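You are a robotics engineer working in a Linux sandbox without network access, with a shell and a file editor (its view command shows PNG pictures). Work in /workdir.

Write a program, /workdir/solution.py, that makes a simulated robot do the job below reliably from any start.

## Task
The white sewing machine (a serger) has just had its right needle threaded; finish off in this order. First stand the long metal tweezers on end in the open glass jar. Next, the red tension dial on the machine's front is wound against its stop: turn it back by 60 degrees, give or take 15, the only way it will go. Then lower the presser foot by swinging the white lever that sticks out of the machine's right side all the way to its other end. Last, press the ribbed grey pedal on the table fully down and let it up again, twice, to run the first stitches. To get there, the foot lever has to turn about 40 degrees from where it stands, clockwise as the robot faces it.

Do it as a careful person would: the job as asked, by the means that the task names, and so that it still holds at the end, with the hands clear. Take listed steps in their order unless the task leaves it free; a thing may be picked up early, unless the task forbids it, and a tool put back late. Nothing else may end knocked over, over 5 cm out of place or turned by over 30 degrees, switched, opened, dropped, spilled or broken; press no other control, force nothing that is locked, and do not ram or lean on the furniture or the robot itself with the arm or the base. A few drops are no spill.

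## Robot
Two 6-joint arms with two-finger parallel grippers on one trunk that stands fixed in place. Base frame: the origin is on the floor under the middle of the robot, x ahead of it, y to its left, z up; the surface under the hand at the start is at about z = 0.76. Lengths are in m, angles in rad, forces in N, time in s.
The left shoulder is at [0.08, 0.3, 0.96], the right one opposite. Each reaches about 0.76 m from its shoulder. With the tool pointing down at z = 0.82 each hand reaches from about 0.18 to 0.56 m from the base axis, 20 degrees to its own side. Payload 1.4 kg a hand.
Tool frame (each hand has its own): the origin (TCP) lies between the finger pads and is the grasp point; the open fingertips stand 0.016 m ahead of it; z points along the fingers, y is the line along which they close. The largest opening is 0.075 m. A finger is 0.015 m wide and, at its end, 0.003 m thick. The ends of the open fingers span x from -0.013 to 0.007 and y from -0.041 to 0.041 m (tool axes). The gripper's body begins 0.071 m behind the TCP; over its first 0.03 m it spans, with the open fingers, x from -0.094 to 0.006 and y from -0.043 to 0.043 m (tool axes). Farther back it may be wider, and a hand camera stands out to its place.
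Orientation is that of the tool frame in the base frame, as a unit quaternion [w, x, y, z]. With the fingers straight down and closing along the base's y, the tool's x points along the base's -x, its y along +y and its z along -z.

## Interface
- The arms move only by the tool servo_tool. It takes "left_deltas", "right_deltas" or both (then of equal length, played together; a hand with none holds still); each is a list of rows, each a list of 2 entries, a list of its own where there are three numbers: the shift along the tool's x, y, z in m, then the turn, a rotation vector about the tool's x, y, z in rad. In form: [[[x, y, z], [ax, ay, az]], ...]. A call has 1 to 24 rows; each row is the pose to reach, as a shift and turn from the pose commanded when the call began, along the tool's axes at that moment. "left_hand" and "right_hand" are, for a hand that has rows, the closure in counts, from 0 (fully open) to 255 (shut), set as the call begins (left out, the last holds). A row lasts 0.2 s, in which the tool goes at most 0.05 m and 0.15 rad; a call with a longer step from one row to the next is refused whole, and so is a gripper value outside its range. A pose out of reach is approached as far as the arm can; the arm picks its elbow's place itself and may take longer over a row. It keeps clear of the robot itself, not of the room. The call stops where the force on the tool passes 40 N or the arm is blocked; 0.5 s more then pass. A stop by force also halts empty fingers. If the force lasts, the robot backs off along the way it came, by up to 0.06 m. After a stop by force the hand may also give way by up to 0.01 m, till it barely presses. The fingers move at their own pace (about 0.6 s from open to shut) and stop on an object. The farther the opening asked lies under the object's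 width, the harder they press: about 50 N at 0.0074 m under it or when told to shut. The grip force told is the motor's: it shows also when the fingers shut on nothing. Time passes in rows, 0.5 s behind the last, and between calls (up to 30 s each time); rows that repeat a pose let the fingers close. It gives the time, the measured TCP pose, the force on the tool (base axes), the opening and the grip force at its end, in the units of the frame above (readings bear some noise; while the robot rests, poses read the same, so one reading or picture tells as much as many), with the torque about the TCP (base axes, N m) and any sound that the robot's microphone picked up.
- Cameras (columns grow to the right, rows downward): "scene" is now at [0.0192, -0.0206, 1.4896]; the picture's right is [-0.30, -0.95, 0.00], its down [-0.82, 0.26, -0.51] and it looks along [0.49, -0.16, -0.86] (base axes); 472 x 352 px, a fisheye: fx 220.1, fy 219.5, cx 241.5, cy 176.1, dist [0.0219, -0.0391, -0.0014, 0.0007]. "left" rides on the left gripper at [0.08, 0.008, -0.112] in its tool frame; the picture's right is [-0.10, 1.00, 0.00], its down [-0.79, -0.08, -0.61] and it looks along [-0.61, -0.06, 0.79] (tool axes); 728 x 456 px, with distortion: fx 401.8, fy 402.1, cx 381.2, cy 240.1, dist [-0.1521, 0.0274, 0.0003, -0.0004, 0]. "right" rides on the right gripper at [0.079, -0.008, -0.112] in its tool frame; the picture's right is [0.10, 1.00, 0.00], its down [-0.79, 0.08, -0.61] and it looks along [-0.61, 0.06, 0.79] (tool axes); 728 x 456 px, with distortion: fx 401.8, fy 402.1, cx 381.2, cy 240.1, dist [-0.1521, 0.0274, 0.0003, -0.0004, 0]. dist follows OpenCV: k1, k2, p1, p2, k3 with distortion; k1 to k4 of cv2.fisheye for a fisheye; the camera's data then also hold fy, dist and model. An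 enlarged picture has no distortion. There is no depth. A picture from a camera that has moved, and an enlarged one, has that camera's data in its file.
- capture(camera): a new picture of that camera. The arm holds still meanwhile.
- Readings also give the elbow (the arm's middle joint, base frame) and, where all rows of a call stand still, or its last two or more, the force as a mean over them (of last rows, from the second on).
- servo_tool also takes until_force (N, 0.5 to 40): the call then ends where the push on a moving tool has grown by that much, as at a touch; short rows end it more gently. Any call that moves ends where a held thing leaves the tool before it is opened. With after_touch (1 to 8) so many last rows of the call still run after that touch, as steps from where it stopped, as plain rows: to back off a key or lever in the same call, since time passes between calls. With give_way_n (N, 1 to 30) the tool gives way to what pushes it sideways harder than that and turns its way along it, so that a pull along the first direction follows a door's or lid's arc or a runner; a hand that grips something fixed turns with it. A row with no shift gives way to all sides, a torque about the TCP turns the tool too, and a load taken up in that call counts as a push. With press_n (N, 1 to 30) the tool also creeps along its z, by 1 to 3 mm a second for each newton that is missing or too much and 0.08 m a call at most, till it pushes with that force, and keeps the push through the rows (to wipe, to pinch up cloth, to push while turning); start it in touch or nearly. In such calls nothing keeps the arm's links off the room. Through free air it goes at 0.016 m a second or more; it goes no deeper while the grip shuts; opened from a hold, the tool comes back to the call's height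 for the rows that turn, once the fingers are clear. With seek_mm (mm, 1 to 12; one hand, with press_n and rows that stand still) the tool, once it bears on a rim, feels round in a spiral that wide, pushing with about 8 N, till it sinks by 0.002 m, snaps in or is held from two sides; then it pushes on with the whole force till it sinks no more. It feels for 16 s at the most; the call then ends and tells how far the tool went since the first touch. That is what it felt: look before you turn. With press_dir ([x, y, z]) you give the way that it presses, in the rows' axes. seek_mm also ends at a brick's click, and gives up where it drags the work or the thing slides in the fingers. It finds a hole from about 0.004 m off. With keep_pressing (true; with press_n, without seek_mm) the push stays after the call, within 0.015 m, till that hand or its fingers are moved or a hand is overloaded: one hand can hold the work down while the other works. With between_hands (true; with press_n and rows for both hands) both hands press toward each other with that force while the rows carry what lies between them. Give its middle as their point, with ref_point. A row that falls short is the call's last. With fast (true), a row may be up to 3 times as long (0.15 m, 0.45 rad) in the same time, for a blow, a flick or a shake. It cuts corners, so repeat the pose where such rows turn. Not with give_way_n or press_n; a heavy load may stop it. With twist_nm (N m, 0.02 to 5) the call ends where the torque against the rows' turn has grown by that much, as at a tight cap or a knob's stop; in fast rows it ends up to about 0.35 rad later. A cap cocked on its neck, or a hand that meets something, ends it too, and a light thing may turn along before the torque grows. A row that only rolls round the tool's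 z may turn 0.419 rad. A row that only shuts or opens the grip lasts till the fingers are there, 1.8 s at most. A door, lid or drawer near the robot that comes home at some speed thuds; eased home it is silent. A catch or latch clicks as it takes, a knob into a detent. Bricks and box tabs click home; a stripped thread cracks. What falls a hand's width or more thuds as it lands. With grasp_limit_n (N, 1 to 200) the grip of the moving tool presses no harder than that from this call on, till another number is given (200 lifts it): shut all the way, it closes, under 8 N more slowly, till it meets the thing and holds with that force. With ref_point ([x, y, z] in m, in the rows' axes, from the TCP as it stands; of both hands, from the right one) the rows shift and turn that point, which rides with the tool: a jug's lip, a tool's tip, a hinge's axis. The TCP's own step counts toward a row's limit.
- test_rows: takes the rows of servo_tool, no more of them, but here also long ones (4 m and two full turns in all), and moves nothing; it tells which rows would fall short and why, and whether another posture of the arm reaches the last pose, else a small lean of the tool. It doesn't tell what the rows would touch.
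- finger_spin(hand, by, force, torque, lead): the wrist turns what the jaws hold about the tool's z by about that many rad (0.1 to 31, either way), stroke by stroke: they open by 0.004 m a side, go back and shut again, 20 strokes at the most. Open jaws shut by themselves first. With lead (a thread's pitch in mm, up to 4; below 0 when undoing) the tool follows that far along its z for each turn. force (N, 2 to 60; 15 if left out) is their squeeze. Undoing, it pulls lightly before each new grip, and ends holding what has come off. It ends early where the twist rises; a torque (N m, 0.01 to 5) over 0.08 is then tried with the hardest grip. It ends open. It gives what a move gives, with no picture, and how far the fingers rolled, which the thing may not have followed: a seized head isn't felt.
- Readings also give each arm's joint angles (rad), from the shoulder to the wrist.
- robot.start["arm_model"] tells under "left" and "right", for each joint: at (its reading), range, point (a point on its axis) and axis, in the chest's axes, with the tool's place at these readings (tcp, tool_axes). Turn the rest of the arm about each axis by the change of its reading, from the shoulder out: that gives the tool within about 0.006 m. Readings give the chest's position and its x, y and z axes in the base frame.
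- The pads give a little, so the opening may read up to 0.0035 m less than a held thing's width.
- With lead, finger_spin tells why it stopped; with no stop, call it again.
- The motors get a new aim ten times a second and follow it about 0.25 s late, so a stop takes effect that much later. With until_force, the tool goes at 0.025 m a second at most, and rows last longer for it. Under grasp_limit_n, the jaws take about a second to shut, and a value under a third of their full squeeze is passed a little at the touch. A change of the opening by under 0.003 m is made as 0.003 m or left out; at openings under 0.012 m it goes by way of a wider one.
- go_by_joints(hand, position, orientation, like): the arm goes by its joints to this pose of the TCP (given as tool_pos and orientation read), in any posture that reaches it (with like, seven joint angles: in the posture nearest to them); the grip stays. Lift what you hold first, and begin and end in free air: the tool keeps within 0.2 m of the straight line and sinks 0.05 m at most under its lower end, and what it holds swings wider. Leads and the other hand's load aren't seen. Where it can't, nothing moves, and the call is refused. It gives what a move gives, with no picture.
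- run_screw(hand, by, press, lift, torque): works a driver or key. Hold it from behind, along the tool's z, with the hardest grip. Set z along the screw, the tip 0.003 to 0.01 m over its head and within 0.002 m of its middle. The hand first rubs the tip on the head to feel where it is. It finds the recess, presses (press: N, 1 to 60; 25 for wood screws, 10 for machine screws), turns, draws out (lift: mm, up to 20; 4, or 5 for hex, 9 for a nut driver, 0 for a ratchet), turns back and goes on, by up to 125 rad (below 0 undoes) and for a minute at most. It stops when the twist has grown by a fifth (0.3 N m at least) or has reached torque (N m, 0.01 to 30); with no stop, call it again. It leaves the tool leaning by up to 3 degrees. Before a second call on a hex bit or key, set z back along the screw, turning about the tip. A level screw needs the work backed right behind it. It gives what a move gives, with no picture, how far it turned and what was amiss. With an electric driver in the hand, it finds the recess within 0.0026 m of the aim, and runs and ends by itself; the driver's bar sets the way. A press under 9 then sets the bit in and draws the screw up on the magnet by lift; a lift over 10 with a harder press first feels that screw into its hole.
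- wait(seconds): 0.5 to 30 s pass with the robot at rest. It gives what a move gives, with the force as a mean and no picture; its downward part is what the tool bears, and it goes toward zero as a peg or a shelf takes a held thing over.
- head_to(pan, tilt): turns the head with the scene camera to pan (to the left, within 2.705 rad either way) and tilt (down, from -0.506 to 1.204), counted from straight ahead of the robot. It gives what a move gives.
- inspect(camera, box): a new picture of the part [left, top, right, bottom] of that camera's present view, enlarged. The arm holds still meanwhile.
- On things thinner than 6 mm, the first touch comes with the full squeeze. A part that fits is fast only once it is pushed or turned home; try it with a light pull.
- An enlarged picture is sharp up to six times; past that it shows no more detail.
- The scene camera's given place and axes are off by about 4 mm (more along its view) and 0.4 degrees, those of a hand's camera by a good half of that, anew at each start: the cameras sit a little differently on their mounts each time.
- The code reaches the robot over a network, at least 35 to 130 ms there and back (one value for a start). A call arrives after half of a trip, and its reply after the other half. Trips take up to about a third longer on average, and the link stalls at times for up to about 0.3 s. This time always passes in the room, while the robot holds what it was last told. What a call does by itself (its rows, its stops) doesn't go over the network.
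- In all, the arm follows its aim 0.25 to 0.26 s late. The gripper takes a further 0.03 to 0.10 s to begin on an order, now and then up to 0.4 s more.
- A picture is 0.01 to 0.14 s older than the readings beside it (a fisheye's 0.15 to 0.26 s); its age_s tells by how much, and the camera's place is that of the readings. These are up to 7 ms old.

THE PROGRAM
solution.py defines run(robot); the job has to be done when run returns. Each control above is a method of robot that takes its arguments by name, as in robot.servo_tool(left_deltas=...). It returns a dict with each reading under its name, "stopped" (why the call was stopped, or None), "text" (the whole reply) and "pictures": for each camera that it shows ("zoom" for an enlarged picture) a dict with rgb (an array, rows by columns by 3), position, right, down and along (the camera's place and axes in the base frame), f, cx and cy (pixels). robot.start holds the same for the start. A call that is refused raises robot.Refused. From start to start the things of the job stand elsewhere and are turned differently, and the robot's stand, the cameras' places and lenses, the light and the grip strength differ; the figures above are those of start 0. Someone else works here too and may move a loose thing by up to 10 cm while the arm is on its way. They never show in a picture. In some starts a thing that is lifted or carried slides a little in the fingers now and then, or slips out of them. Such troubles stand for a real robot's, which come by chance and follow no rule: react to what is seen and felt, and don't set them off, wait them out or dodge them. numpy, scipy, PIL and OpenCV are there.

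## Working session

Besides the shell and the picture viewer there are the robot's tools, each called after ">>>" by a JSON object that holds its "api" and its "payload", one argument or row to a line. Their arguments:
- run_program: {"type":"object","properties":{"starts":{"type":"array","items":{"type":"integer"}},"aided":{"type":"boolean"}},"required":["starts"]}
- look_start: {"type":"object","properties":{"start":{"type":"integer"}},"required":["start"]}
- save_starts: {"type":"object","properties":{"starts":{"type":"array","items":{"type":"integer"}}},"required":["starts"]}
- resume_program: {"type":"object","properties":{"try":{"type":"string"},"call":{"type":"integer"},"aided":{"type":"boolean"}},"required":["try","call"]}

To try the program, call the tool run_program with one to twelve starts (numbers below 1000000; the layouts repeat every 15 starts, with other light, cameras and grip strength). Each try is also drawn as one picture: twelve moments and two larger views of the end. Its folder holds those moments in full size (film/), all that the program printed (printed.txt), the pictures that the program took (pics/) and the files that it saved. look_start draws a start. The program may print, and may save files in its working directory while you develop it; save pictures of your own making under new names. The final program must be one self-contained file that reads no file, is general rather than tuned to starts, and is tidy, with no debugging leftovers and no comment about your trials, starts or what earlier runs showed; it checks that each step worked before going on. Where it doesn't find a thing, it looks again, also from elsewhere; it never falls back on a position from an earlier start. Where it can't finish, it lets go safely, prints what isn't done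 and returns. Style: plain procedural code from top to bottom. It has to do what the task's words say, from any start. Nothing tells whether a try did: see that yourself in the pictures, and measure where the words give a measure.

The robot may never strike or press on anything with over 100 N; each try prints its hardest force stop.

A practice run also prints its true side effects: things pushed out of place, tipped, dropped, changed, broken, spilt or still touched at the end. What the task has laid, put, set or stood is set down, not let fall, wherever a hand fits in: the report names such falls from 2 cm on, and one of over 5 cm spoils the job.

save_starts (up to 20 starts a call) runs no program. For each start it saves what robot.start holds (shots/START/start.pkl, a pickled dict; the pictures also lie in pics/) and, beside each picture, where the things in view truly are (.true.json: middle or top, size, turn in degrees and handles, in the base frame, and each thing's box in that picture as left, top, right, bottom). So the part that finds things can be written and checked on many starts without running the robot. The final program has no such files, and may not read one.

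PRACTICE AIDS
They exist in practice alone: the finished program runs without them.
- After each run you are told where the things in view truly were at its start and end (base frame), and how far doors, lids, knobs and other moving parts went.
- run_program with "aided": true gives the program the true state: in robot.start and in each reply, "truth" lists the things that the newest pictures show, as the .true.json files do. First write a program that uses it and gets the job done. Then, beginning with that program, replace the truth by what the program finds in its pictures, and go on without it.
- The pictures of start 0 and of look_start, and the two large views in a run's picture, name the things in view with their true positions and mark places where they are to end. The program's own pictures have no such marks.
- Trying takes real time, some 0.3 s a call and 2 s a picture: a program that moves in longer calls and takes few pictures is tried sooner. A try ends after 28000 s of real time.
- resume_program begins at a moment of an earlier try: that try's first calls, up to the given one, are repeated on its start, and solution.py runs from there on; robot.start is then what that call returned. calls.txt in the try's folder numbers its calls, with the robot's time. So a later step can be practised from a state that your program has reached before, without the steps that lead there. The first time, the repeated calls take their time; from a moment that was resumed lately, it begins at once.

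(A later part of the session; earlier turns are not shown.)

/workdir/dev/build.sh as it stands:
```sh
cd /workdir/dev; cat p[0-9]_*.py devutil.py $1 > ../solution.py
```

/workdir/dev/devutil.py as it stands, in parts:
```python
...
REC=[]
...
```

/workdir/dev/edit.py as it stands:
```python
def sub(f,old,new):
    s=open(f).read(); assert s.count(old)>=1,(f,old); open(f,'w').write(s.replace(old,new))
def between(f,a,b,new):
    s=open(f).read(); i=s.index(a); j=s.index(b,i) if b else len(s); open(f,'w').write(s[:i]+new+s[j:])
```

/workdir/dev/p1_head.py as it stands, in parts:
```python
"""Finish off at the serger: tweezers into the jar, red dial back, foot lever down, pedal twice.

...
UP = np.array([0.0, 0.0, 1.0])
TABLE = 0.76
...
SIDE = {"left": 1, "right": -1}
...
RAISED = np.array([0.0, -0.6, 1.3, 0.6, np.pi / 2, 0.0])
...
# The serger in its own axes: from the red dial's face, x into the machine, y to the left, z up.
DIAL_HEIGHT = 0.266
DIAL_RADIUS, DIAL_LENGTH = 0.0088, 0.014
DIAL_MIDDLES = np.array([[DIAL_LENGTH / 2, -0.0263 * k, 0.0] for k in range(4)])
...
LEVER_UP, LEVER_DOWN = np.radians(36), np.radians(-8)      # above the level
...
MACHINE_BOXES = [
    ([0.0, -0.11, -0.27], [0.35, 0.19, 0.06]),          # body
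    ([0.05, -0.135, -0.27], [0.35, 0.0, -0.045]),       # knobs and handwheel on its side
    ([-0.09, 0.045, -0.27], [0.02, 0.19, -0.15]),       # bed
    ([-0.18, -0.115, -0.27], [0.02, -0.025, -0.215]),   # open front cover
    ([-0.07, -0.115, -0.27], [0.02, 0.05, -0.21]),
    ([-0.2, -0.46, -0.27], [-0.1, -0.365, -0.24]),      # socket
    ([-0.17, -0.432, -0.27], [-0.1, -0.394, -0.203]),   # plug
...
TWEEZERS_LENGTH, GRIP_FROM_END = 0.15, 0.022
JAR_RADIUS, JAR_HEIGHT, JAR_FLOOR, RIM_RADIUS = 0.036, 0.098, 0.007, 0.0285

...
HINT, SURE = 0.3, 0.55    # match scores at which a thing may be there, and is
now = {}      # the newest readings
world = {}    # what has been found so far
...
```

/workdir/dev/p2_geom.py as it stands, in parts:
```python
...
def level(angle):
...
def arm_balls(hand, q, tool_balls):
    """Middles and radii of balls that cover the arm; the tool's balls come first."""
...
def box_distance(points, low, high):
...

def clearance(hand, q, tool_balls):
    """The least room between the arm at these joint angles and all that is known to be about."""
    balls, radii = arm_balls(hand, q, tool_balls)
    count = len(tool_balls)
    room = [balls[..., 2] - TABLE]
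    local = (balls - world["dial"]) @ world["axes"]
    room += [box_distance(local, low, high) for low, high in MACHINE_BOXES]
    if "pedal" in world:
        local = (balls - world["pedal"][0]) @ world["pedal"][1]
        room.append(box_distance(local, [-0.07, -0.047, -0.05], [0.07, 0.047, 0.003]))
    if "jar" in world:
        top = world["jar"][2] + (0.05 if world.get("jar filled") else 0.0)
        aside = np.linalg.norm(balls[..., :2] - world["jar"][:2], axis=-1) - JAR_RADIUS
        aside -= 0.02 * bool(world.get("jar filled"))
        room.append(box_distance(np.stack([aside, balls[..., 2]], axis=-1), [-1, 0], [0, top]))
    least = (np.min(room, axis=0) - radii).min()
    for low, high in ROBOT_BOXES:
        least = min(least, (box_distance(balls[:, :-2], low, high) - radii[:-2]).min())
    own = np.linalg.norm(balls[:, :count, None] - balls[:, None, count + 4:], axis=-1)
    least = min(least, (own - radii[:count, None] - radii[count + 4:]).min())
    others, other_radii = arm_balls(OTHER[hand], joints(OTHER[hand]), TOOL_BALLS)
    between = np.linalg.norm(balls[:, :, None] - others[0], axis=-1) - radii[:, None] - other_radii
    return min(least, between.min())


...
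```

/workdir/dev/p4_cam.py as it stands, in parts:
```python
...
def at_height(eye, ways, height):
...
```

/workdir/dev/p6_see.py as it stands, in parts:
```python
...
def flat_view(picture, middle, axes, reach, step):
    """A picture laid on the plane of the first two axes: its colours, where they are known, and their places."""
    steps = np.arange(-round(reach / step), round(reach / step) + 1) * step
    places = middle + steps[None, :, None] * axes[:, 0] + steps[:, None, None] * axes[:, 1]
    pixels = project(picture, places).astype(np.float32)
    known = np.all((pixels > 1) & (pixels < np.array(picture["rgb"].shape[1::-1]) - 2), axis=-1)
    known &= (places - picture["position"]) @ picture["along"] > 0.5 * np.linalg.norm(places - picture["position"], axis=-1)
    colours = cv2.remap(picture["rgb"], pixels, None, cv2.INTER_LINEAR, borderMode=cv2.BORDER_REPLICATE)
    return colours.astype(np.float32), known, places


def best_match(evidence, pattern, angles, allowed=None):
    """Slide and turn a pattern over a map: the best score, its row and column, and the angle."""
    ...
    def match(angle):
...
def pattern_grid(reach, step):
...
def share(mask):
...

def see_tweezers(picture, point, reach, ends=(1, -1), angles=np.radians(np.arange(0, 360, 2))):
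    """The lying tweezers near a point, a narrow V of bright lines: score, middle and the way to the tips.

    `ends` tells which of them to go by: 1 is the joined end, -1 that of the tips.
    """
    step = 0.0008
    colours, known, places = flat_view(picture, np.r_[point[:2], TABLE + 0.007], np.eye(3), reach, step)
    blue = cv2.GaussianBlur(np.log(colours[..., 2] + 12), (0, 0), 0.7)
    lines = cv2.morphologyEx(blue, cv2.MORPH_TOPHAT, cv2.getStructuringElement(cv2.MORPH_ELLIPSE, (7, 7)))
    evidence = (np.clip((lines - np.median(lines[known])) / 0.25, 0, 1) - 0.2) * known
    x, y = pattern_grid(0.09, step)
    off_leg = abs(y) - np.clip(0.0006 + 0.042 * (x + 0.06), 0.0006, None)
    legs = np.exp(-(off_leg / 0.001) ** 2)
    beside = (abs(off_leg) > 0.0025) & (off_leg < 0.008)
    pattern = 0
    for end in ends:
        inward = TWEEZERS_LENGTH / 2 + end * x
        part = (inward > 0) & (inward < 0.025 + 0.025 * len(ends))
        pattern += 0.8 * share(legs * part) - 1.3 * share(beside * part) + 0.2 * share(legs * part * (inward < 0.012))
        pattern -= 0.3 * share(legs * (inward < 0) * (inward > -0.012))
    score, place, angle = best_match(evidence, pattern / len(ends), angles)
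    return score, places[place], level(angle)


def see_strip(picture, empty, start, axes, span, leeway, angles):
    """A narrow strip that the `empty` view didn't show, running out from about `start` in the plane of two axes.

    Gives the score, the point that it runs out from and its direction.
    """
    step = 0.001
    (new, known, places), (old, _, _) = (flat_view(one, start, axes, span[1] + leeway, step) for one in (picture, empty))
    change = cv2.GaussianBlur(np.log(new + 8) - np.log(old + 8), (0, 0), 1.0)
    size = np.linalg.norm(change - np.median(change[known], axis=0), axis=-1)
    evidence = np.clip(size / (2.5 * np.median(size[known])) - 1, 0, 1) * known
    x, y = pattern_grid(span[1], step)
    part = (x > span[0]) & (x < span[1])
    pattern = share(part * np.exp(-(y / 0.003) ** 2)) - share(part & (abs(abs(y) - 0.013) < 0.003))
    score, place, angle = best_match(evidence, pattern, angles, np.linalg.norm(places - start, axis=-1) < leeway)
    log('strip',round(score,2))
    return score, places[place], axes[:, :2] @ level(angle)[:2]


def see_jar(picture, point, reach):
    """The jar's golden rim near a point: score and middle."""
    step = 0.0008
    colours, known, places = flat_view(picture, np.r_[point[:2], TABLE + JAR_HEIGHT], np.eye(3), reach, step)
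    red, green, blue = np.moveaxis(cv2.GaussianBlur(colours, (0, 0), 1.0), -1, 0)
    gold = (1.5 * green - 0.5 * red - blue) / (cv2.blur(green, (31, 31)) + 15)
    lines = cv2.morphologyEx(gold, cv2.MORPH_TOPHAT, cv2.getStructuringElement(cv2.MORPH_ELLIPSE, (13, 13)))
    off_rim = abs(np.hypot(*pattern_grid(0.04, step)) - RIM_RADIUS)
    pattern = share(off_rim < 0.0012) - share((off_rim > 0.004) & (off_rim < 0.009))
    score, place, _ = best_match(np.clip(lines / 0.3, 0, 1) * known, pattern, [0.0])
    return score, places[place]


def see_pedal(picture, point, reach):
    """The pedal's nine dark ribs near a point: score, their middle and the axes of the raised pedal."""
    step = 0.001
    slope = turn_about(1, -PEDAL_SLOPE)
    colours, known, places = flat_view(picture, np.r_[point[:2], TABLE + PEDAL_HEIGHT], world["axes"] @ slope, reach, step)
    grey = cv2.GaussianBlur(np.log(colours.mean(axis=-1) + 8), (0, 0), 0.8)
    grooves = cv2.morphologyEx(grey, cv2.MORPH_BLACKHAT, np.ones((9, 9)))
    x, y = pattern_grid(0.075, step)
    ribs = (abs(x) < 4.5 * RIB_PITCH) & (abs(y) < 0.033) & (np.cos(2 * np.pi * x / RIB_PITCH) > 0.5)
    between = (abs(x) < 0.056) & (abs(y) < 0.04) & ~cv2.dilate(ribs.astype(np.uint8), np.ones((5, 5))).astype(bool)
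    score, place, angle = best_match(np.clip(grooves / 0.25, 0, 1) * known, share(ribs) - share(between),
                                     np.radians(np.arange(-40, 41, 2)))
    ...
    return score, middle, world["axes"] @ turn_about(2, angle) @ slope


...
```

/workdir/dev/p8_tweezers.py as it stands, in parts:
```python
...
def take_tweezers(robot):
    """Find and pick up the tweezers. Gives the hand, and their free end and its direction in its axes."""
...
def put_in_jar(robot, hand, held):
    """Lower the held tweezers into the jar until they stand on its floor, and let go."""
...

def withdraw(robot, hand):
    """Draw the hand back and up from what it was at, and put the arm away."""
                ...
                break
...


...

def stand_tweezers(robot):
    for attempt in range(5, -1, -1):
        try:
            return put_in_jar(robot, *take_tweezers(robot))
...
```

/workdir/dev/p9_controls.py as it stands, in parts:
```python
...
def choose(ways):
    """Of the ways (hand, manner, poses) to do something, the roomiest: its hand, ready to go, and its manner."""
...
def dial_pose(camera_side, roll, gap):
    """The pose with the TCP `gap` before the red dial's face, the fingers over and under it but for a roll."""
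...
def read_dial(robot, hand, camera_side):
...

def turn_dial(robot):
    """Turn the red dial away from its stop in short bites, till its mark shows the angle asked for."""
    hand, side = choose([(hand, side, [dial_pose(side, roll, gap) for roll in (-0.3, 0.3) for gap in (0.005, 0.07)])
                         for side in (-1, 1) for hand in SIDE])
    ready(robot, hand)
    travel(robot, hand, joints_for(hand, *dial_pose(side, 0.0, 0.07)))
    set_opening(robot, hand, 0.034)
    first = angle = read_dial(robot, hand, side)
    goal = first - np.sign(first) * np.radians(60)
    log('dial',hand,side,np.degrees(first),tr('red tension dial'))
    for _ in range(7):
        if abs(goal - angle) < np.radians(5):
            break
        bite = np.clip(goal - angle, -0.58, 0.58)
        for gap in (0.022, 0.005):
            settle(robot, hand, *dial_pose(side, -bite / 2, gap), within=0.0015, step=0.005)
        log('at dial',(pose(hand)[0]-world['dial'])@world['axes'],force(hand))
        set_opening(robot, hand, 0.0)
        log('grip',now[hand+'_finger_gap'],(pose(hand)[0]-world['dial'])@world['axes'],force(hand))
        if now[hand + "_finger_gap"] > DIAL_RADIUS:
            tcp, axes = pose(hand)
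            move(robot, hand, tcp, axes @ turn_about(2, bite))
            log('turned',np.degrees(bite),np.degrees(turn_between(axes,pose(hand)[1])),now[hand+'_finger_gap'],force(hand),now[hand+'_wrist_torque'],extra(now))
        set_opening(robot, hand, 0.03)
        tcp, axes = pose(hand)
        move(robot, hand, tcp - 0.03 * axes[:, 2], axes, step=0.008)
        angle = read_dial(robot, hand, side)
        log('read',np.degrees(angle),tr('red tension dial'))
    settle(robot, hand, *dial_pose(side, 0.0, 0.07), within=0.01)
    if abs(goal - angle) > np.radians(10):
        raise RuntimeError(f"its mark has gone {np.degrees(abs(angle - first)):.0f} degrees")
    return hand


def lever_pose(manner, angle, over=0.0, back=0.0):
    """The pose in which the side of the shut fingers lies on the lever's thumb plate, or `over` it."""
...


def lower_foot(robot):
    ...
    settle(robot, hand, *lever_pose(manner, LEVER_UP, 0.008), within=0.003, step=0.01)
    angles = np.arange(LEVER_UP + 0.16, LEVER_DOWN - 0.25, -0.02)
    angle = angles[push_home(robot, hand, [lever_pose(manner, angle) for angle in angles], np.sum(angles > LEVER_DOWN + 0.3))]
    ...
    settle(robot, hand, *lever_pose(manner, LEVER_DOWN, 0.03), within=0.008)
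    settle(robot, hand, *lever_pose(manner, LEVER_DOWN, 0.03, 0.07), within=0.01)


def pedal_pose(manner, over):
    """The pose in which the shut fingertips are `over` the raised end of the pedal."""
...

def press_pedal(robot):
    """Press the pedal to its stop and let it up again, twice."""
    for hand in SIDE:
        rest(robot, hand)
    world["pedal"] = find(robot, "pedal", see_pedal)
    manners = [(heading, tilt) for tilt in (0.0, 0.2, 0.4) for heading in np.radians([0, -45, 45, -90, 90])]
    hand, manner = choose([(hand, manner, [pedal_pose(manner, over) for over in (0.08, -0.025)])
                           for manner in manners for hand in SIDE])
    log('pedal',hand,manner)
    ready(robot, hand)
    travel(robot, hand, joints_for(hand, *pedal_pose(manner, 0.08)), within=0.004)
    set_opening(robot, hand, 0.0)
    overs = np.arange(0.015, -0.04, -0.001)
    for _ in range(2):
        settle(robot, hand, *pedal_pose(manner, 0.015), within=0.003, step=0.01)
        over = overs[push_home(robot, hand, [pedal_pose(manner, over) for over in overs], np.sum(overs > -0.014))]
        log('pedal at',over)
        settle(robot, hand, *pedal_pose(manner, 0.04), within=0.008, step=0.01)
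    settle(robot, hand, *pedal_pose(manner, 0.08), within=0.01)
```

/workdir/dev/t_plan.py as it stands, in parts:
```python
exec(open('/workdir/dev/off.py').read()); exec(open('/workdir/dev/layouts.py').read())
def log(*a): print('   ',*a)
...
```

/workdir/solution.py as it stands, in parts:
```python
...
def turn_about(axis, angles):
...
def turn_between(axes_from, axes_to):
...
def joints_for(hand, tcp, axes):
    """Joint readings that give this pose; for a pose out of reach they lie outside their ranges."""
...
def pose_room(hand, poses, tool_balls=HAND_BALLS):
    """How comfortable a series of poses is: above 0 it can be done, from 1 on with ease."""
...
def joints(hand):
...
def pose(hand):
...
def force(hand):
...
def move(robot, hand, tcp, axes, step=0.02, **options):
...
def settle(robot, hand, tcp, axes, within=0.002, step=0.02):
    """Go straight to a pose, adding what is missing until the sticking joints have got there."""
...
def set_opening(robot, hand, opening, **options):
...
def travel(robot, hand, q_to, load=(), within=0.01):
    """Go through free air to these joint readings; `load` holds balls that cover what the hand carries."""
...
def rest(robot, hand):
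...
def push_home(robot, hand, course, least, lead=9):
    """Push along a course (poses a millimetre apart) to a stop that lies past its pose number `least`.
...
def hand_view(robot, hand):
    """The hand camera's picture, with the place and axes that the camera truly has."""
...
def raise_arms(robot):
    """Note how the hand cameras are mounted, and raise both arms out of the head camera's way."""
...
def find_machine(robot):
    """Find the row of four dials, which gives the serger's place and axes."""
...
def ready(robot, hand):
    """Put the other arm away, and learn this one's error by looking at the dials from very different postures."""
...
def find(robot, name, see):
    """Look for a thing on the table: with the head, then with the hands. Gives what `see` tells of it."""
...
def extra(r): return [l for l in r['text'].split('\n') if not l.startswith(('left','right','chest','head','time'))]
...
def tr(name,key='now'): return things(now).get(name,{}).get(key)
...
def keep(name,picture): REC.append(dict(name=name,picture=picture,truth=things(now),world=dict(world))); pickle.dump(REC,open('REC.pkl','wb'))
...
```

View /tmp/m1.png

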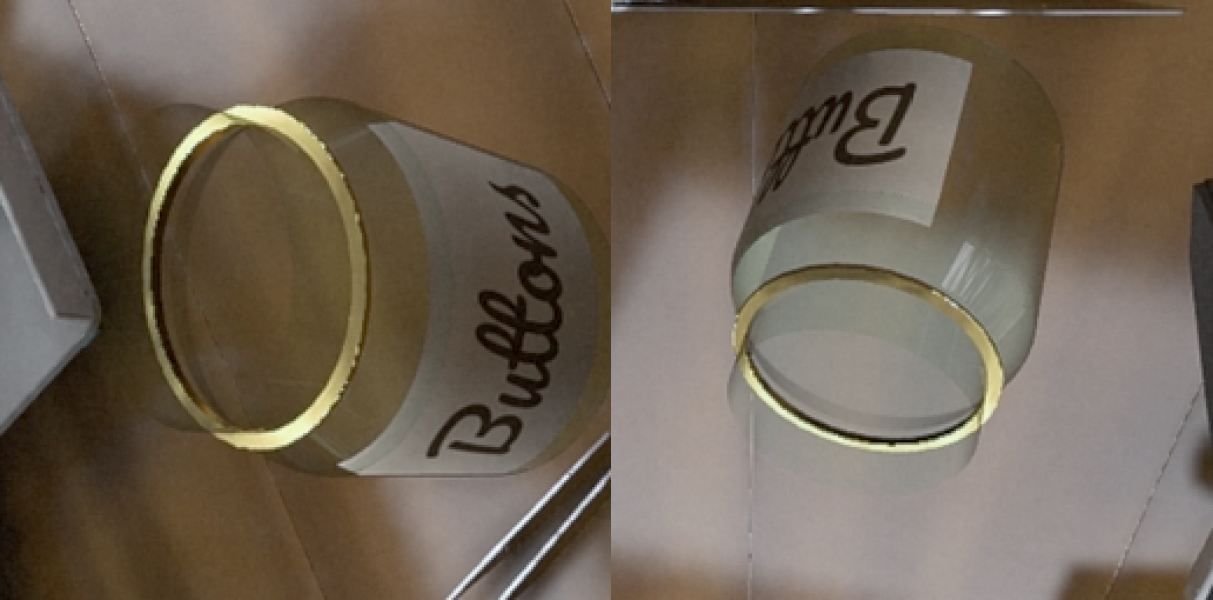

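```bash
cd /workdir/dev; python - <<'E'
from edit import *
sub('p1_head.py','JAR_RADIUS, JAR_HEIGHT, JAR_FLOOR, RIM_RADIUS = 0.036, 0.098, 0.007, 0.0285','JAR_RADIUS, JAR_HEIGHT, JAR_FLOOR = 0.036, 0.098, 0.007\nRING_RADIUS, RING_HEIGHT = 0.0285, 0.081      # the golden ring round the jar\'s neck')
sub('p1_head.py','''    ([-0.2, -0.46''','''    ([-0.08, -0.48, -0.27], [0.35, -0.1, -0.235]),      # board and cords
    ([-0.2, -0.46''')
sub('p5_plan.py','RIM_RADIUS','RING_RADIUS')
between('p6_see.py','def see_tweezers','def see_strip','''def tweezers_pattern(step, flat, ends):
    """Tweezers with their tips toward +x: on edge they are a narrow V of lines, on the flat a pointed strip."""
    x, y = pattern_grid(0.09, step)
    if flat:
        outside = abs(y) - np.clip(0.13 * (0.08 - x), 0.0015, 0.004)
        metal, beside = outside < -0.0005, (outside > 0.003) & (outside < 0.008)
    else:
        outside = abs(y) - np.clip(0.0006 + 0.042 * (x + 0.06), 0.0006, None)
        metal, beside = np.exp(-(outside / 0.001) ** 2), (abs(outside) > 0.0025) & (outside < 0.008)
    pattern = 0
    for end in ends:
        inward = TWEEZERS_LENGTH / 2 + end * x
        part = (inward > 0) & (inward < 0.025 + 0.025 * len(ends))
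        pattern += 0.8 * share(metal * part) - 1.3 * share(beside * part)
        pattern += 0.2 * share(metal * part * (inward < 0.012)) - 0.3 * share(metal * (inward < 0) * (inward > -0.012))
    return pattern / len(ends)


def see_tweezers(picture, point, reach, ends=(1, -1), angles=np.radians(np.arange(0, 360, 2))):
    """The tweezers lying on the free table near a point: score, middle and the way to the tips.

    `ends` tells which of them to go by: 1 is the joined end, -1 that of the tips.
    """
    step = 0.0008
    matches = []
    for flat, height, width in ((False, 0.007, 7), (True, 0.004, 19)):
        colours, known, places = flat_view(picture, np.r_[point[:2], TABLE + height], np.eye(3), reach, step)
        blue = cv2.GaussianBlur(np.log(colours[..., 2] + 12), (0, 0), 0.7)
        bright = cv2.morphologyEx(blue, cv2.MORPH_TOPHAT, cv2.getStructuringElement(cv2.MORPH_ELLIPSE, (width, width)))
        evidence = (np.clip((bright - np.median(bright[known])) / (0.5 if flat else 0.25), 0, 1) - 0.2) * known
        score, place, angle = best_match(evidence, tweezers_pattern(step, flat, ends), angles, fixed_room(places) > 0.015)
        matches.append((score, places[place], level(angle)))
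    return max(matches, key=lambda match: match[0])


''')
between('p6_see.py','def see_jar','def see_pedal','''def see_jar(picture, point, reach):
    """The jar near a point, told by its golden ring: score and the middle of its mouth."""
    step = 0.0008
    colours, known, places = flat_view(picture, np.r_[point[:2], TABLE + RING_HEIGHT], np.eye(3), reach, step)
    red, green, blue = np.moveaxis(cv2.GaussianBlur(colours, (0, 0), 1.0), -1, 0)
    gold = (1.5 * green - 0.5 * red - blue) / (cv2.blur(green, (31, 31)) + 15)
    lines = cv2.morphologyEx(gold, cv2.MORPH_TOPHAT, cv2.getStructuringElement(cv2.MORPH_ELLIPSE, (13, 13)))
    off_ring = abs(np.hypot(*pattern_grid(0.04, step)) - RING_RADIUS)
    pattern = share(off_ring < 0.0012) - share((off_ring > 0.004) & (off_ring < 0.009))
    score, place, _ = best_match(np.clip(lines / 0.3, 0, 1) * known, pattern, [0.0])
    return score, np.r_[places[place][:2], TABLE + JAR_HEIGHT]


''')
between('p2_geom.py','def clearance','    if "jar" in world','''def fixed_room(points):
    """How far points are from the serger, the things round it and the pedal."""
    local = (points - world["dial"]) @ world["axes"]
    room = [box_distance(local, low, high) for low, high in MACHINE_BOXES]
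    if "pedal" in world:
        local = (points - world["pedal"][0]) @ world["pedal"][1]
        room.append(box_distance(local, [-0.07, -0.047, -0.06], [0.07, 0.047, 0.003]))
    return np.min(room, axis=0)


def clearance(hand, q, tool_balls):
    """The least room between the arm at these joint angles and all that is known to be about."""
    balls, radii = arm_balls(hand, q, tool_balls)
    count = len(tool_balls)
    room = [balls[..., 2] - TABLE, fixed_room(balls)]
''')
E
cat > t_tw.py <<'E'
exec(open('/workdir/dev/off.py').read())
def log(*a): pass
import time,sys
src=open('/workdir/dev/p6_see.py').read().replace("return max(matches, key=lambda match: match[0])","return matches"); exec(src)
for d in sys.argv[1:]:
    for r in pickle.load(open(f'/workdir/runs/{d}/REC.pkl','rb')):
        if r['name'] not in('tile','head','above'): continue
        world.update(r['world']); P=r['picture']; T=r['truth']; t0=time.time()
        if P['rgb'].shape[0]==P['rgb'].shape[1] or 'tweezers' not in T: c=at_height(np.array(P['position']),np.array(P['along']),TABLE)
        else: c=np.array(T['tweezers']['centre'])
        out=f"{d} {r['name']}"
        for sc,m,u in see_tweezers(P,c,0.2 if r['name']=='tile' else 0.13):
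            out+=f" | {sc:.2f} "
            e=(m-T['tweezers']['centre'])[:2]*1000 if 'tweezers' in T else np.array([999,999])
            out+=f"{e.round(0)} {(np.degrees(np.arctan2(u[1],u[0]))-T['tweezers']['yaw']+180)%360-180:.0f}" if np.linalg.norm(e)<40 else f"FALSE {((m-world['dial'])@world['axes'])[:2]}"
        print(out,round(time.time()-t0,1),flush=True)
E
cd ..; (python dev/t_tw.py 013_start37 012_start4 012_start18 > /tmp/o1 & python dev/t_tw.py 013_start42 013_start17 > /tmp/o2; wait); cat /tmp/o1 /tmp/o2
```

```text
013_start37 above | 0.77 [-1. -2.] 0 | 0.52 [ 0. -2.] -179 3.0
013_start37 tile | 0.23 FALSE [-0.428 -0.239] | 0.31 FALSE [-0.397 -0.265] 5.7
013_start37 tile | 0.27 FALSE [-0.378  0.008] | 0.85 [ -2. -26.] -0 5.4
013_start37 tile | 0.31 [ 2. -1.] 10 | 0.97 [10. -1.] -180 6.1
013_start37 tile | 0.18 FALSE [-0.325  0.215] | 0.25 FALSE [-0.421  0.451] 6.6
013_start37 tile | 0.25 FALSE [-0.189 -0.303] | 0.38 FALSE [-0.19  -0.298] 6.0
013_start37 tile | 0.45 FALSE [-0.096 -0.133] | 0.95 [ 9. -5.] 180 4.6
013_start37 tile | 0.27 [ 2. -1.] 11 | 0.94 [11. -1.] 180 4.7
013_start37 tile | 0.17 FALSE [-0.122  0.468] | 0.20 FALSE [-0.187  0.271] 4.7
013_start37 head | 0.31 [ 2. -2.] 10 | 0.97 [ 9. -4.] 180 2.6
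013_start37 above | 0.31 [-18.  14.] 10 | 0.99 [-5.  4.] -179 3.4
013_start37 above | 0.24 FALSE [-0.169 -0.13 ] | 0.96 [-7. -4.] -2 3.5
013_start37 above | 0.28 [-1. -1.] 176 | 1.04 [-2.  6.] 0 3.0
012_start4 above | 0.74 [ 1. -4.] 0 | 0.55 [ 0. -4.] -179 3.2
012_start18 above | 0.57 [18. 10.] 0 | 0.44 [20. 12.] -4 2.8
012_start18 above | 0.71 [-2.  0.] 0 | 0.43 [5. 6.] -3 3.1
013_start42 above | 0.89 [-10.   6.] -0 | 0.47 [-10.   0.] 178 3.0
013_start42 tile | 0.18 FALSE [-0.212 -0.356] | 0.26 FALSE [-0.438 -0.214] 5.6
013_start42 tile | 0.22 FALSE [-0.469 -0.196] | 0.27 FALSE [-0.2   -0.162] 5.5
013_start42 tile | 0.90 [1. 1.] 0 | 0.42 FALSE [-0.311  0.035] 6.5
013_start42 tile | 0.21 FALSE [-0.442  0.316] | 0.20 FALSE [-0.43   0.235] 6.9
013_start42 tile | 0.25 FALSE [-0.194 -0.289] | 0.38 FALSE [-0.195 -0.349] 5.8
013_start42 tile | 0.27 FALSE [-0.156 -0.134] | 0.37 FALSE [-0.195 -0.163] 4.5
013_start42 tile | 0.86 [2. 1.] 0 | 0.40 [4. 4.] 3 4.5
013_start42 tile | 0.32 FALSE [-0.229  0.115] | 0.30 FALSE [-0.199  0.268] 4.6
013_start42 head | 0.89 [0. 1.] 0 | 0.47 [1. 2.] 3 2.5
013_start42 above | 0.83 [-5.  4.] -1 | 0.52 [-2.  6.] 2 3.1
013_start42 above | 0.87 [-9.  1.] -0 | 0.48 [-10.   1.] 2 3.2
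013_start42 above | 0.87 [-3.  5.] -0 | 0.54 [-2.  6.] 2 3.1
013_start17 above | 0.87 [0. 2.] 2 | 0.48 [-2.  1.] -1 3.3
013_start17 tile | 0.19 FALSE [-0.483 -0.309] | 0.28 FALSE [-0.198 -0.35 ] 5.5
013_start17 tile | 0.73 [ 7. -3.] 0 | 0.51 [ 7. -2.] 178 5.9
013_start17 tile | 0.78 [ 8. -3.] 0 | 0.56 [ 7. -0.] 176 5.6
013_start17 tile | 0.26 FALSE [-0.464  0.106] | 0.30 FALSE [-0.463  0.1  ] 5.6
013_start17 tile | 0.23 FALSE [-0.192 -0.291] | 0.33 FALSE [-0.192 -0.287] 5.7
013_start17 tile | 0.51 [ 7. -1.] 0 | 0.41 [ 7. -1.] 178 5.5
013_start17 tile | 0.50 [ 7. -1.] 0 | 0.40 [ 6. -1.] 178 5.8
013_start17 tile | 0.19 FALSE [-0.009  0.425] | 0.26 FALSE [0.016 0.378] 5.7
013_start17 head | 0.83 [ 7. -3.] -0 | 0.52 [ 6. -1.] 176 3.1
013_start17 above | 0.88 [-2.  3.] 2 | 0.57 [-1.  5.] -180 3.5
013_start17 above | 0.77 [-2.  3.] 2 | 0.49 [-2.  6.] -180 3.0
013_start17 above | 0.85 [-2.  8.] 1 | 0.50 [-2. 10.] -2 3.2
```

```bash
cd /workdir/dev; python - <<'E'
from edit import *
sub('p6_see.py','matches.append((score, places[place], level(angle)))','matches.append((score * (0.8 if flat else 1.0), places[place], level(angle)))')
between('p8_tweezers.py','def withdraw',None,'''def stand_tweezers(robot):
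    put_in_jar(robot, *take_tweezers(robot))
''')
between('p9_controls.py','def turn_dial','def lever_pose','''def turn_dial(robot):
    """Turn the red dial away from its stop in short bites, till its mark shows the angle asked for."""
    hand, side = choose([(hand, side, [dial_pose(side, roll, gap) for roll in (-0.3, 0.3) for gap in (0.005, 0.07)])
                         for side in (-1, 1) for hand in SIDE])
    ready(robot, hand)
    travel(robot, hand, joints_for(hand, *dial_pose(side, 0.0, 0.07)))
    set_opening(robot, hand, 0.034)
    angle = read_dial(robot, hand, side)
    goal = world.setdefault("dial goal", angle - np.sign(angle) * DIAL_TURN)
    log('dial',hand,side,np.degrees(angle),tr('red tension dial'))
    for _ in range(7):
        if abs(goal - angle) < np.radians(5):
            break
        bite = np.clip(goal - angle, -0.58, 0.58)
        for gap in (0.022, 0.005):
            settle(robot, hand, *dial_pose(side, -bite / 2, gap), within=0.0015, step=0.005)
        log('at dial',(pose(hand)[0]-world['dial'])@world['axes'],force(hand))
        set_opening(robot, hand, 0.0)
        log('grip',now[hand+'_finger_gap'],(pose(hand)[0]-world['dial'])@world['axes'],force(hand))
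        if now[hand + "_finger_gap"] > DIAL_RADIUS:
            tcp, axes = pose(hand)
            move(robot, hand, tcp, axes @ turn_about(2, bite))
            log('turned',np.degrees(bite),np.degrees(turn_between(axes,pose(hand)[1])),now[hand+'_finger_gap'],force(hand),now[hand+'_wrist_torque'],extra(now))
        set_opening(robot, hand, 0.03)
        tcp, axes = pose(hand)
        move(robot, hand, tcp - 0.03 * axes[:, 2], axes, step=0.008)
        angle = read_dial(robot, hand, side)
        log('read',np.degrees(angle),tr('red tension dial'))
    settle(robot, hand, *dial_pose(side, 0.0, 0.07), within=0.01)
    if abs(goal - angle) > np.radians(10):
        raise RuntimeError(f"the dial's mark is {np.degrees(abs(goal - angle)):.0f} degrees from where it should be")


''')
sub('p9_controls.py','''0.03, 0.07), within=0.01)
''','''0.03, 0.07), within=0.01)
    if not LEVER_DOWN - 0.2 < angle < LEVER_DOWN + 0.3:
        raise RuntimeError("the fingers didn't come to rest on the lever at its lower end")
''')
sub('p9_controls.py','LEVER_DOWN - 0.25, -0.02','LEVER_DOWN - 0.26, -0.02')
between('p9_controls.py','def press_pedal',None,'''def press_pedal(robot):
    """Press the pedal to its stop and let it up again, twice."""
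    for hand in SIDE:
        rest(robot, hand)
    world["pedal"] = find(robot, "pedal", see_pedal)
    manners = list(product(np.radians([0, -45, 45, -90, 90]), (0.0, 0.2, 0.4)))
    hand, manner = choose([(hand, manner, [pedal_pose(manner, over) for over in (0.1, -0.025)])
                           for manner in manners for hand in SIDE])
    log('pedal',hand,manner)
    ready(robot, hand)
    travel(robot, hand, joints_for(hand, *pedal_pose(manner, 0.1)))
    overs = np.arange(0.015, -0.042, -0.001)
    while world.setdefault("presses", 0) < 2:
        set_opening(robot, hand, 0.075)
        picture = hand_view(robot, hand); keep('pedal',picture)
        score, *pedal = see_pedal(picture, world["pedal"][0], 0.1); log('pedal by hand',round(score,2),pedal[0],world['pedal'][0],tr('pedal','centre'))
        if score < HINT or np.linalg.norm(pedal[0] - world["pedal"][0]) > 0.03:
            raise RuntimeError("the pedal isn't where it was")
        set_opening(robot, hand, 0.0)
        settle(robot, hand, *pedal_pose(manner, overs[0]), within=0.003, step=0.015)
        over = overs[push_home(robot, hand, [pedal_pose(manner, over) for over in overs], np.sum(overs > -0.014))]
        log('pedal at',over)
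        settle(robot, hand, *pedal_pose(manner, 0.1), within=0.008, step=0.01)
        if not -0.038 < over < -0.014:
            raise RuntimeError("the fingers didn't come to rest on the pedal at its stop")
        world["presses"] += 1


# ---------------------------------------------------------------- the job

def withdraw(robot, hand):
    """Draw the hand back and up from what it was at, and put the arm away."""
    if np.abs(joints(hand) - RAISED).max() > 0.15:
        tcp, axes = pose(hand)
        for back, rise in ((0.06, 0.05), (0.06, 0.0), (0.0, 0.06)):
            clear = (tcp - back * axes[:, 2] + rise * UP, axes)
            if pose_room(hand, [clear]) > 0:
                settle(robot, hand, *clear, within=0.01)
                break
        rest(robot, hand)


def let_go(robot):
    """Lay down what a hand may still hold where it was taken, and put both arms away."""
    if "taken" in world:
        hand, high, (out, axes) = world["taken"]
        tcp, turned = pose(hand)
        if np.linalg.norm((tcp - out)[:2]) > 0.04:
            settle(robot, hand, np.r_[tcp[:2], max(tcp[2], TABLE + JAR_HEIGHT + TWEEZERS_LENGTH)], turned, within=0.01)
            travel(robot, hand, joints_for(hand, *high))
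        settle(robot, hand, out - UP * 0.008, axes, within=0.004)
        set_opening(robot, hand, 0.04)
        del world["taken"]
    for hand in SIDE:
        withdraw(robot, hand)


def get_bearings(robot):
    find_machine(robot)
    world["pedal"] = find(robot, "pedal", see_pedal)


def run(robot):
    steps = [("find the serger and its pedal", get_bearings, 2),
             ("stand the tweezers in the jar", stand_tweezers, 7),
             ("turn the red dial back", turn_dial, 3),
             ("lower the presser foot", lower_foot, 3),
             ("press the pedal twice", press_pedal, 4)]
    try:
        raise_arms(robot)
        while steps:
            name, step, tries = steps[0]
            try:
                step(robot)
                steps.pop(0)
            except (RuntimeError, robot.Refused) as trouble:
                print(f"Trouble at the step '{name}': {trouble}."); log('TROUBLE',trouble,extra(now),tr('tweezers','centre'),tr('button jar','centre'))
                let_go(robot)
                if tries == 1:
                    break
                steps[0] = (name, step, tries - 1)
        let_go(robot)
    except (RuntimeError, robot.Refused) as trouble:
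        print(f"The arms can't be put away: {trouble}.")
    if steps:
        print("Not done: " + "; ".join(name for name, _, _ in steps) + ".")
''')
sub('p1_head.py','DIAL_HEIGHT = 0.266\n','DIAL_HEIGHT, DIAL_TURN = 0.266, np.radians(60)\n')
E
echo > e0.py; sh build.sh e0.py; cd ..; python -m pyflakes solution.py 2>/dev/null | head; python -c "import ast;ast.parse(open('solution.py').read())"
```

```text
(no output)
```

>>> {"api": "run_program", "payload": {
  "starts": [19,20,21,43],
  "aided": true
}}

```text
start 19: the program ran to its end; ended at 421 s after 314 calls; force stops 2, the hardest at 43 N; side effects: none; picture: runs/014_start19/film.png
truly, at the start (base frame, m): button jar middle [0.267, -0.251, 0.809], turned -169.0 degrees; foot lever middle [0.357, -0.651, 0.951], turned to 36.0 degrees (shut -8.0, open 36.0); pedal middle [0.136, -0.56, 0.797], turned to -0.0 degrees (shut 0.0, open 12.0); feed dog middle [0.484, -0.463, 0.869], slid to 0.0 (shut -0.003, open 0.003); needle bar middle [0.483, -0.466, 0.927], slid to 0.0 (shut 0.0, open 0.025); presser foot middle [0.497, -0.477, 0.892], slid to 0.005 (shut -0.001, open 0.005); front cover middle [0.309, -0.493, 0.786], turned to 90.0 degrees (shut 0.0, open 90.0); white thread tail middle [0.543, -0.486, 0.872]; serger middle [0.455, -0.599, 1.005], turned -135.0 degrees; woven swatch middle [0.572, -0.121, 0.761], its own corners [[0.554, -0.046, 0.761], [0.498, -0.11, 0.761], [0.59, -0.194, 0.761], [0.645, -0.13, 0.761]], 100% lying open; pin dish middle [0.648, -0.264, 0.771], turned -135.0 degrees; needle pack middle [0.732, -0.237, 0.763], turned -141.0 degrees; foot control middle [0.136, -0.56, 0.769], turned -135.0 degrees; woven swatch middle [0.656, -0.043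, 0.761], its own corners [[0.65, 0.034, 0.761], [0.585, -0.021, 0.761], [0.663, -0.119, 0.761], [0.728, -0.064, 0.761]], 100% lying open; laminated threading chart middle [0.726, -0.502, 0.896], turned -135.0 degrees; workbook middle [0.704, -0.537, 0.897], turned -135.0 degrees
truly, at the end (base frame, m): button jar middle [0.267, -0.251, 0.809], turned -169.0 degrees; foot lever middle [0.348, -0.66, 0.928], turned to -8.0 degrees (shut -8.0, open 36.0); pedal middle [0.136, -0.56, 0.797], turned to -0.0 degrees (shut 0.0, open 12.0)
truly, parts that move: foot lever turns from -8 (shut) to 36 (open) degrees: 36 at the start, -8 to 36 on the way, -8 at the end; pedal turns from 0 (shut) to 12 (open) degrees: -0 at the start, -0 to 12 on the way, -0 at the end; feed dog slides from -3 (shut) to 3 (open) mm: 0 at the start, 0 to 0 on the way, 0 at the end; needle bar slides from 0 (shut) to 25 (open) mm: 0 at the start, 0 to 0 on the way, 0 at the end; presser foot slides from -1 (shut) to 5 (open) mm: 5 at the start, 4.8 to 5 on the way, 4.8 at the end; front cover turns from 0 (shut) to 90 (open) degrees: 90 at the start, 90 to 90 on the way, 90 at the end; red tension dial turns from -60 (shut) to 60 (open) degrees: -60 at the start, -60 to -0.8 on the way, -0.8 at the end; green tension dial turns from -60 (shut) to 60 (open) degrees: -0 at the start, -0 to -0 on the way, -0 at the end

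start 20: the program ran to its end; ended at 385 s after 305 calls; force stops 0; side effects: none; picture: runs/014_start20/film.png
truly, at the start (base frame, m): tweezers middle [0.224, -0.035, 0.764], turned 115.0 degrees; button jar middle [0.315, 0.172, 0.809], turned -115.0 degrees; foot lever middle [0.58, 0.357, 0.951], turned to 36.0 degrees (shut -8.0, open 36.0); pedal middle [0.489, 0.136, 0.797], turned to -0.0 degrees (shut 0.0, open 12.0); front cover middle [0.422, 0.309, 0.786], turned to 90.0 degrees (shut 0.0, open 90.0); feed dog middle [0.392, 0.484, 0.869], slid to 0.0 (shut -0.003, open 0.003); needle bar middle [0.395, 0.483, 0.927], slid to 0.0 (shut 0.0, open 0.025); presser foot middle [0.406, 0.497, 0.892], slid to 0.005 (shut -0.001, open 0.005); tweezer leg middle [0.233, -0.039, 0.764], turned to -0.0 degrees (shut 0.0, open 5.0); serger middle [0.529, 0.455, 1.005], turned -45.0 degrees; white thread tail middle [0.415, 0.543, 0.872]; foot control middle [0.49, 0.136, 0.769], turned -45.0 degrees; foot control cord middle [0.64, 0.304, 0.788]; pin dish middle [0.193, 0.648, 0.771], turned -45.0 degrees; serger cord middle [0.675, 0.236, 0.792]; woven swatch middle [0.05, 0.572, 0.761], its own corners [[-0.025, 0.554, 0.761], [0.039, 0.498, 0.761], [0.124, 0.59, 0.761], [0.06, 0.645, 0.761]], 100% lying open
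truly, at the end (base frame, m): tweezers middle [0.315, 0.176, 0.831], turned -72.0 degrees; button jar middle [0.315, 0.172, 0.809], turned -115.0 degrees; foot lever middle [0.589, 0.348, 0.928], turned to -8.0 degrees (shut -8.0, open 36.0); pedal middle [0.489, 0.136, 0.797], turned to -0.0 degrees (shut 0.0, open 12.0)
truly, parts that move: foot lever turns from -8 (shut) to 36 (open) degrees: 36 at the start, -8 to 36 on the way, -8 at the end; pedal turns from 0 (shut) to 12 (open) degrees: -0 at the start, -0 to 12 on the way, -0 at the end; front cover turns from 0 (shut) to 90 (open) degrees: 90 at the start, 90 to 90 on the way, 90 at the end; feed dog slides from -3 (shut) to 3 (open) mm: 0 at the start, 0 to 0 on the way, 0 at the end; needle bar slides from 0 (shut) to 25 (open) mm: 0 at the start, 0 to 0 on the way, 0 at the end; presser foot slides from -1 (shut) to 5 (open) mm: 5 at the start, 4.9 to 5 on the way, 4.9 at the end; tweezer leg turns from 0 (shut) to 5 (open) degrees: -0 at the start, -0 to 4.6 on the way, -0 at the end; red tension dial turns from -60 (shut) to 60 (open) degrees: -60 at the start, -60 to -0.8 on the way, -0.8 at the end

start 21: the program ran to its end; ended at 2564 s after 1325 calls; force stops 0; side effects: none; picture: runs/014_start21/film.png
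truly, at the start (base frame, m): tweezers middle [0.348, -0.201, 0.764], turned 37.0 degrees; button jar middle [0.311, 0.059, 0.809], turned 40.0 degrees; foot lever middle [0.762, -0.258, 0.951], turned to 36.0 degrees (shut -8.0, open 36.0); pedal middle [0.542, -0.35, 0.797], turned to -0.0 degrees (shut 0.0, open 12.0); tweezer leg middle [0.345, -0.21, 0.764], turned to -0.0 degrees (shut 0.0, open 5.0); foot control middle [0.542, -0.35, 0.769], turned -90.0 degrees; woven swatch middle [0.54, 0.269, 0.761], its own corners [[0.474, 0.309, 0.761], [0.48, 0.224, 0.761], [0.605, 0.23, 0.761], [0.599, 0.314, 0.761]], 100% lying open; woven swatch middle [0.545, 0.384, 0.761], its own corners [[0.486, 0.433, 0.761], [0.479, 0.349, 0.761], [0.603, 0.335, 0.761], [0.61, 0.419, 0.761]], 100% lying open; front cover middle [0.617, -0.18, 0.786], turned to 90.0 degrees (shut 0.0, open 90.0); jersey swatch middle [0.54, 0.494, 0.76], its own corners [[0.475, 0.535, 0.76], [0.479, 0.45, 0.76], [0.604, 0.454, 0.76], [0.6, 0.538, 0.76]], 100% lying open; serger plug middle [0.535, -0.535, 0.801], turned -90.0 degrees; lint brush middle [0.671, 0.369, 0.765], turned -85.0 degrees; pin dish middle [0.695, 0.222, 0.771], turned -90.0 degrees; fabric offcut middle [0.545, 0.572, 0.761], its own corners [[0.497, 0.582, 0.761], [0.501, 0.558, 0.761], [0.593, 0.563, 0.761], [0.588, 0.588, 0.761]], 100% lying open; threading lever middle [0.696, -0.15, 0.823], turned to -0.0 degrees (shut 0.0, open 80.0); needle pack middle [0.735, 0.3, 0.763], turned -96.0 degrees
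truly, at the end (base frame, m): tweezers middle [0.306, 0.062, 0.83], turned 156.0 degrees; button jar middle [0.311, 0.059, 0.809], turned 40.0 degrees; foot lever middle [0.762, -0.258, 0.951], turned to 36.0 degrees (shut -8.0, open 36.0); pedal middle [0.542, -0.35, 0.797], turned to -0.0 degrees (shut 0.0, open 12.0)
truly, parts that move: foot lever turns from -8 (shut) to 36 (open) degrees: 36 at the start, 36 to 36 on the way, 36 at the end; pedal turns from 0 (shut) to 12 (open) degrees: -0 at the start, -0 to -0 on the way, -0 at the end; tweezer leg turns from 0 (shut) to 5 (open) degrees: -0 at the start, -0 to 4.6 on the way, -0 at the end; front cover turns from 0 (shut) to 90 (open) degrees: 90 at the start, 90 to 90 on the way, 90 at the end; threading lever turns from 0 (shut) to 80 (open) degrees: -0 at the start, -0 to -0 on the way, -0 at the end; looper fine-tuning knob turns from -90 (shut) to 50 (open) degrees: -0 at the start, -0 to -0 on the way, -0 at the end; feed dog slides from -3 (shut) to 3 (open) mm: 0 at the start, 0 to 0 on the way, 0 at the end; presser foot slides from -1 (shut) to 5 (open) mm: 5 at the start, 5 to 5 on the way, 5 at the end
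Trouble at the step 'stand the tweezers in the jar': the tweezers aren't seen in the jar.
Trouble at the step 'stand the tweezers in the jar': the tweezers can't be brought to the jar from where they lie.
Trouble at the step 'stand the tweezers in the jar': the tweezers can't be found.
Trouble at the step 'stand the tweezers in the jar': the tweezers can't be found.
Trouble at the step 'stand the tweezers in the jar': the tweezers can't be brought to the jar from where they lie.
Trouble at the step 'stand the tweezers in the jar': the tweezers can't be found.
Trouble at the step 'stand the tweezers in the jar': the tweezers can't be found.
Not done: stand the tweezers in the jar; turn the red dial back; lower the presser foot; press the pedal twice.

start 43: the program ran to its end; ended at 319 s after 270 calls; force stops 0; side effects: none; picture: runs/014_start43/film.png
truly, at the start (base frame, m): tweezers middle [0.42, 0.02, 0.764], turned 45.0 degrees; button jar middle [0.245, 0.196, 0.809], turned 107.0 degrees; pedal middle [0.525, 0.171, 0.797], turned to -0.0 degrees (shut 0.0, open 12.0); front cover middle [0.458, 0.344, 0.786], turned to 90.0 degrees (shut 0.0, open 90.0); threading lever middle [0.492, 0.421, 0.823], turned to -0.0 degrees (shut 0.0, open 80.0); looper fine-tuning knob middle [0.519, 0.469, 0.878], turned to -0.0 degrees (shut -90.0, open 50.0); foot control middle [0.525, 0.171, 0.769], turned -45.0 degrees; stitch length dial middle [0.604, 0.409, 0.89], turned to 0.0 degrees (shut -60.0, open 60.0); serger middle [0.564, 0.49, 1.005], turned -45.0 degrees; foot control cord middle [0.676, 0.339, 0.788]; tweezer leg middle [0.419, 0.01, 0.764], turned to -0.0 degrees (shut 0.0, open 5.0); serger cord middle [0.71,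 0.272, 0.792]; serger plug middle [0.651, 0.035, 0.801], turned -45.0 degrees; cherry board top [0.754, 0.205, 0.782], turned -45.0 degrees; thread cone middle [0.806, 0.2, 0.84], turned 25.0 degrees; thread cone middle [0.795, 0.463, 0.849], turned 75.0 degrees
truly, at the end (base frame, m): button jar middle [0.245, 0.196, 0.809], turned 107.0 degrees; foot lever middle [0.624, 0.383, 0.928], turned to -8.0 degrees (shut -8.0, open 36.0); pedal middle [0.525, 0.171, 0.797], turned to -0.0 degrees (shut 0.0, open 12.0)
truly, parts that move: pedal turns from 0 (shut) to 12 (open) degrees: -0 at the start, -0 to 12 on the way, -0 at the end; front cover turns from 0 (shut) to 90 (open) degrees: 90 at the start, 90 to 90 on the way, 90 at the end; threading lever turns from 0 (shut) to 80 (open) degrees: -0 at the start, -0 to -0 on the way, -0 at the end; looper fine-tuning knob turns from -90 (shut) to 50 (open) degrees: -0 at the start, -0 to -0 on the way, 0 at the end; stitch length dial turns from -60 (shut) to 60 (open) degrees: 0 at the start, 0 to 0 on the way, -0 at the end; tweezer leg turns from 0 (shut) to 5 (open) degrees: -0 at the start, -0 to 4.6 on the way, -0 at the end; foot lever turns from -8 (shut) to 36 (open) degrees: 36 at the start, -8 to 36 on the way, -8 at the end; red tension dial turns from -60 (shut) to 60 (open) degrees: -60 at the start, -60 to -0.6 on the way, -0.6 at the end
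```

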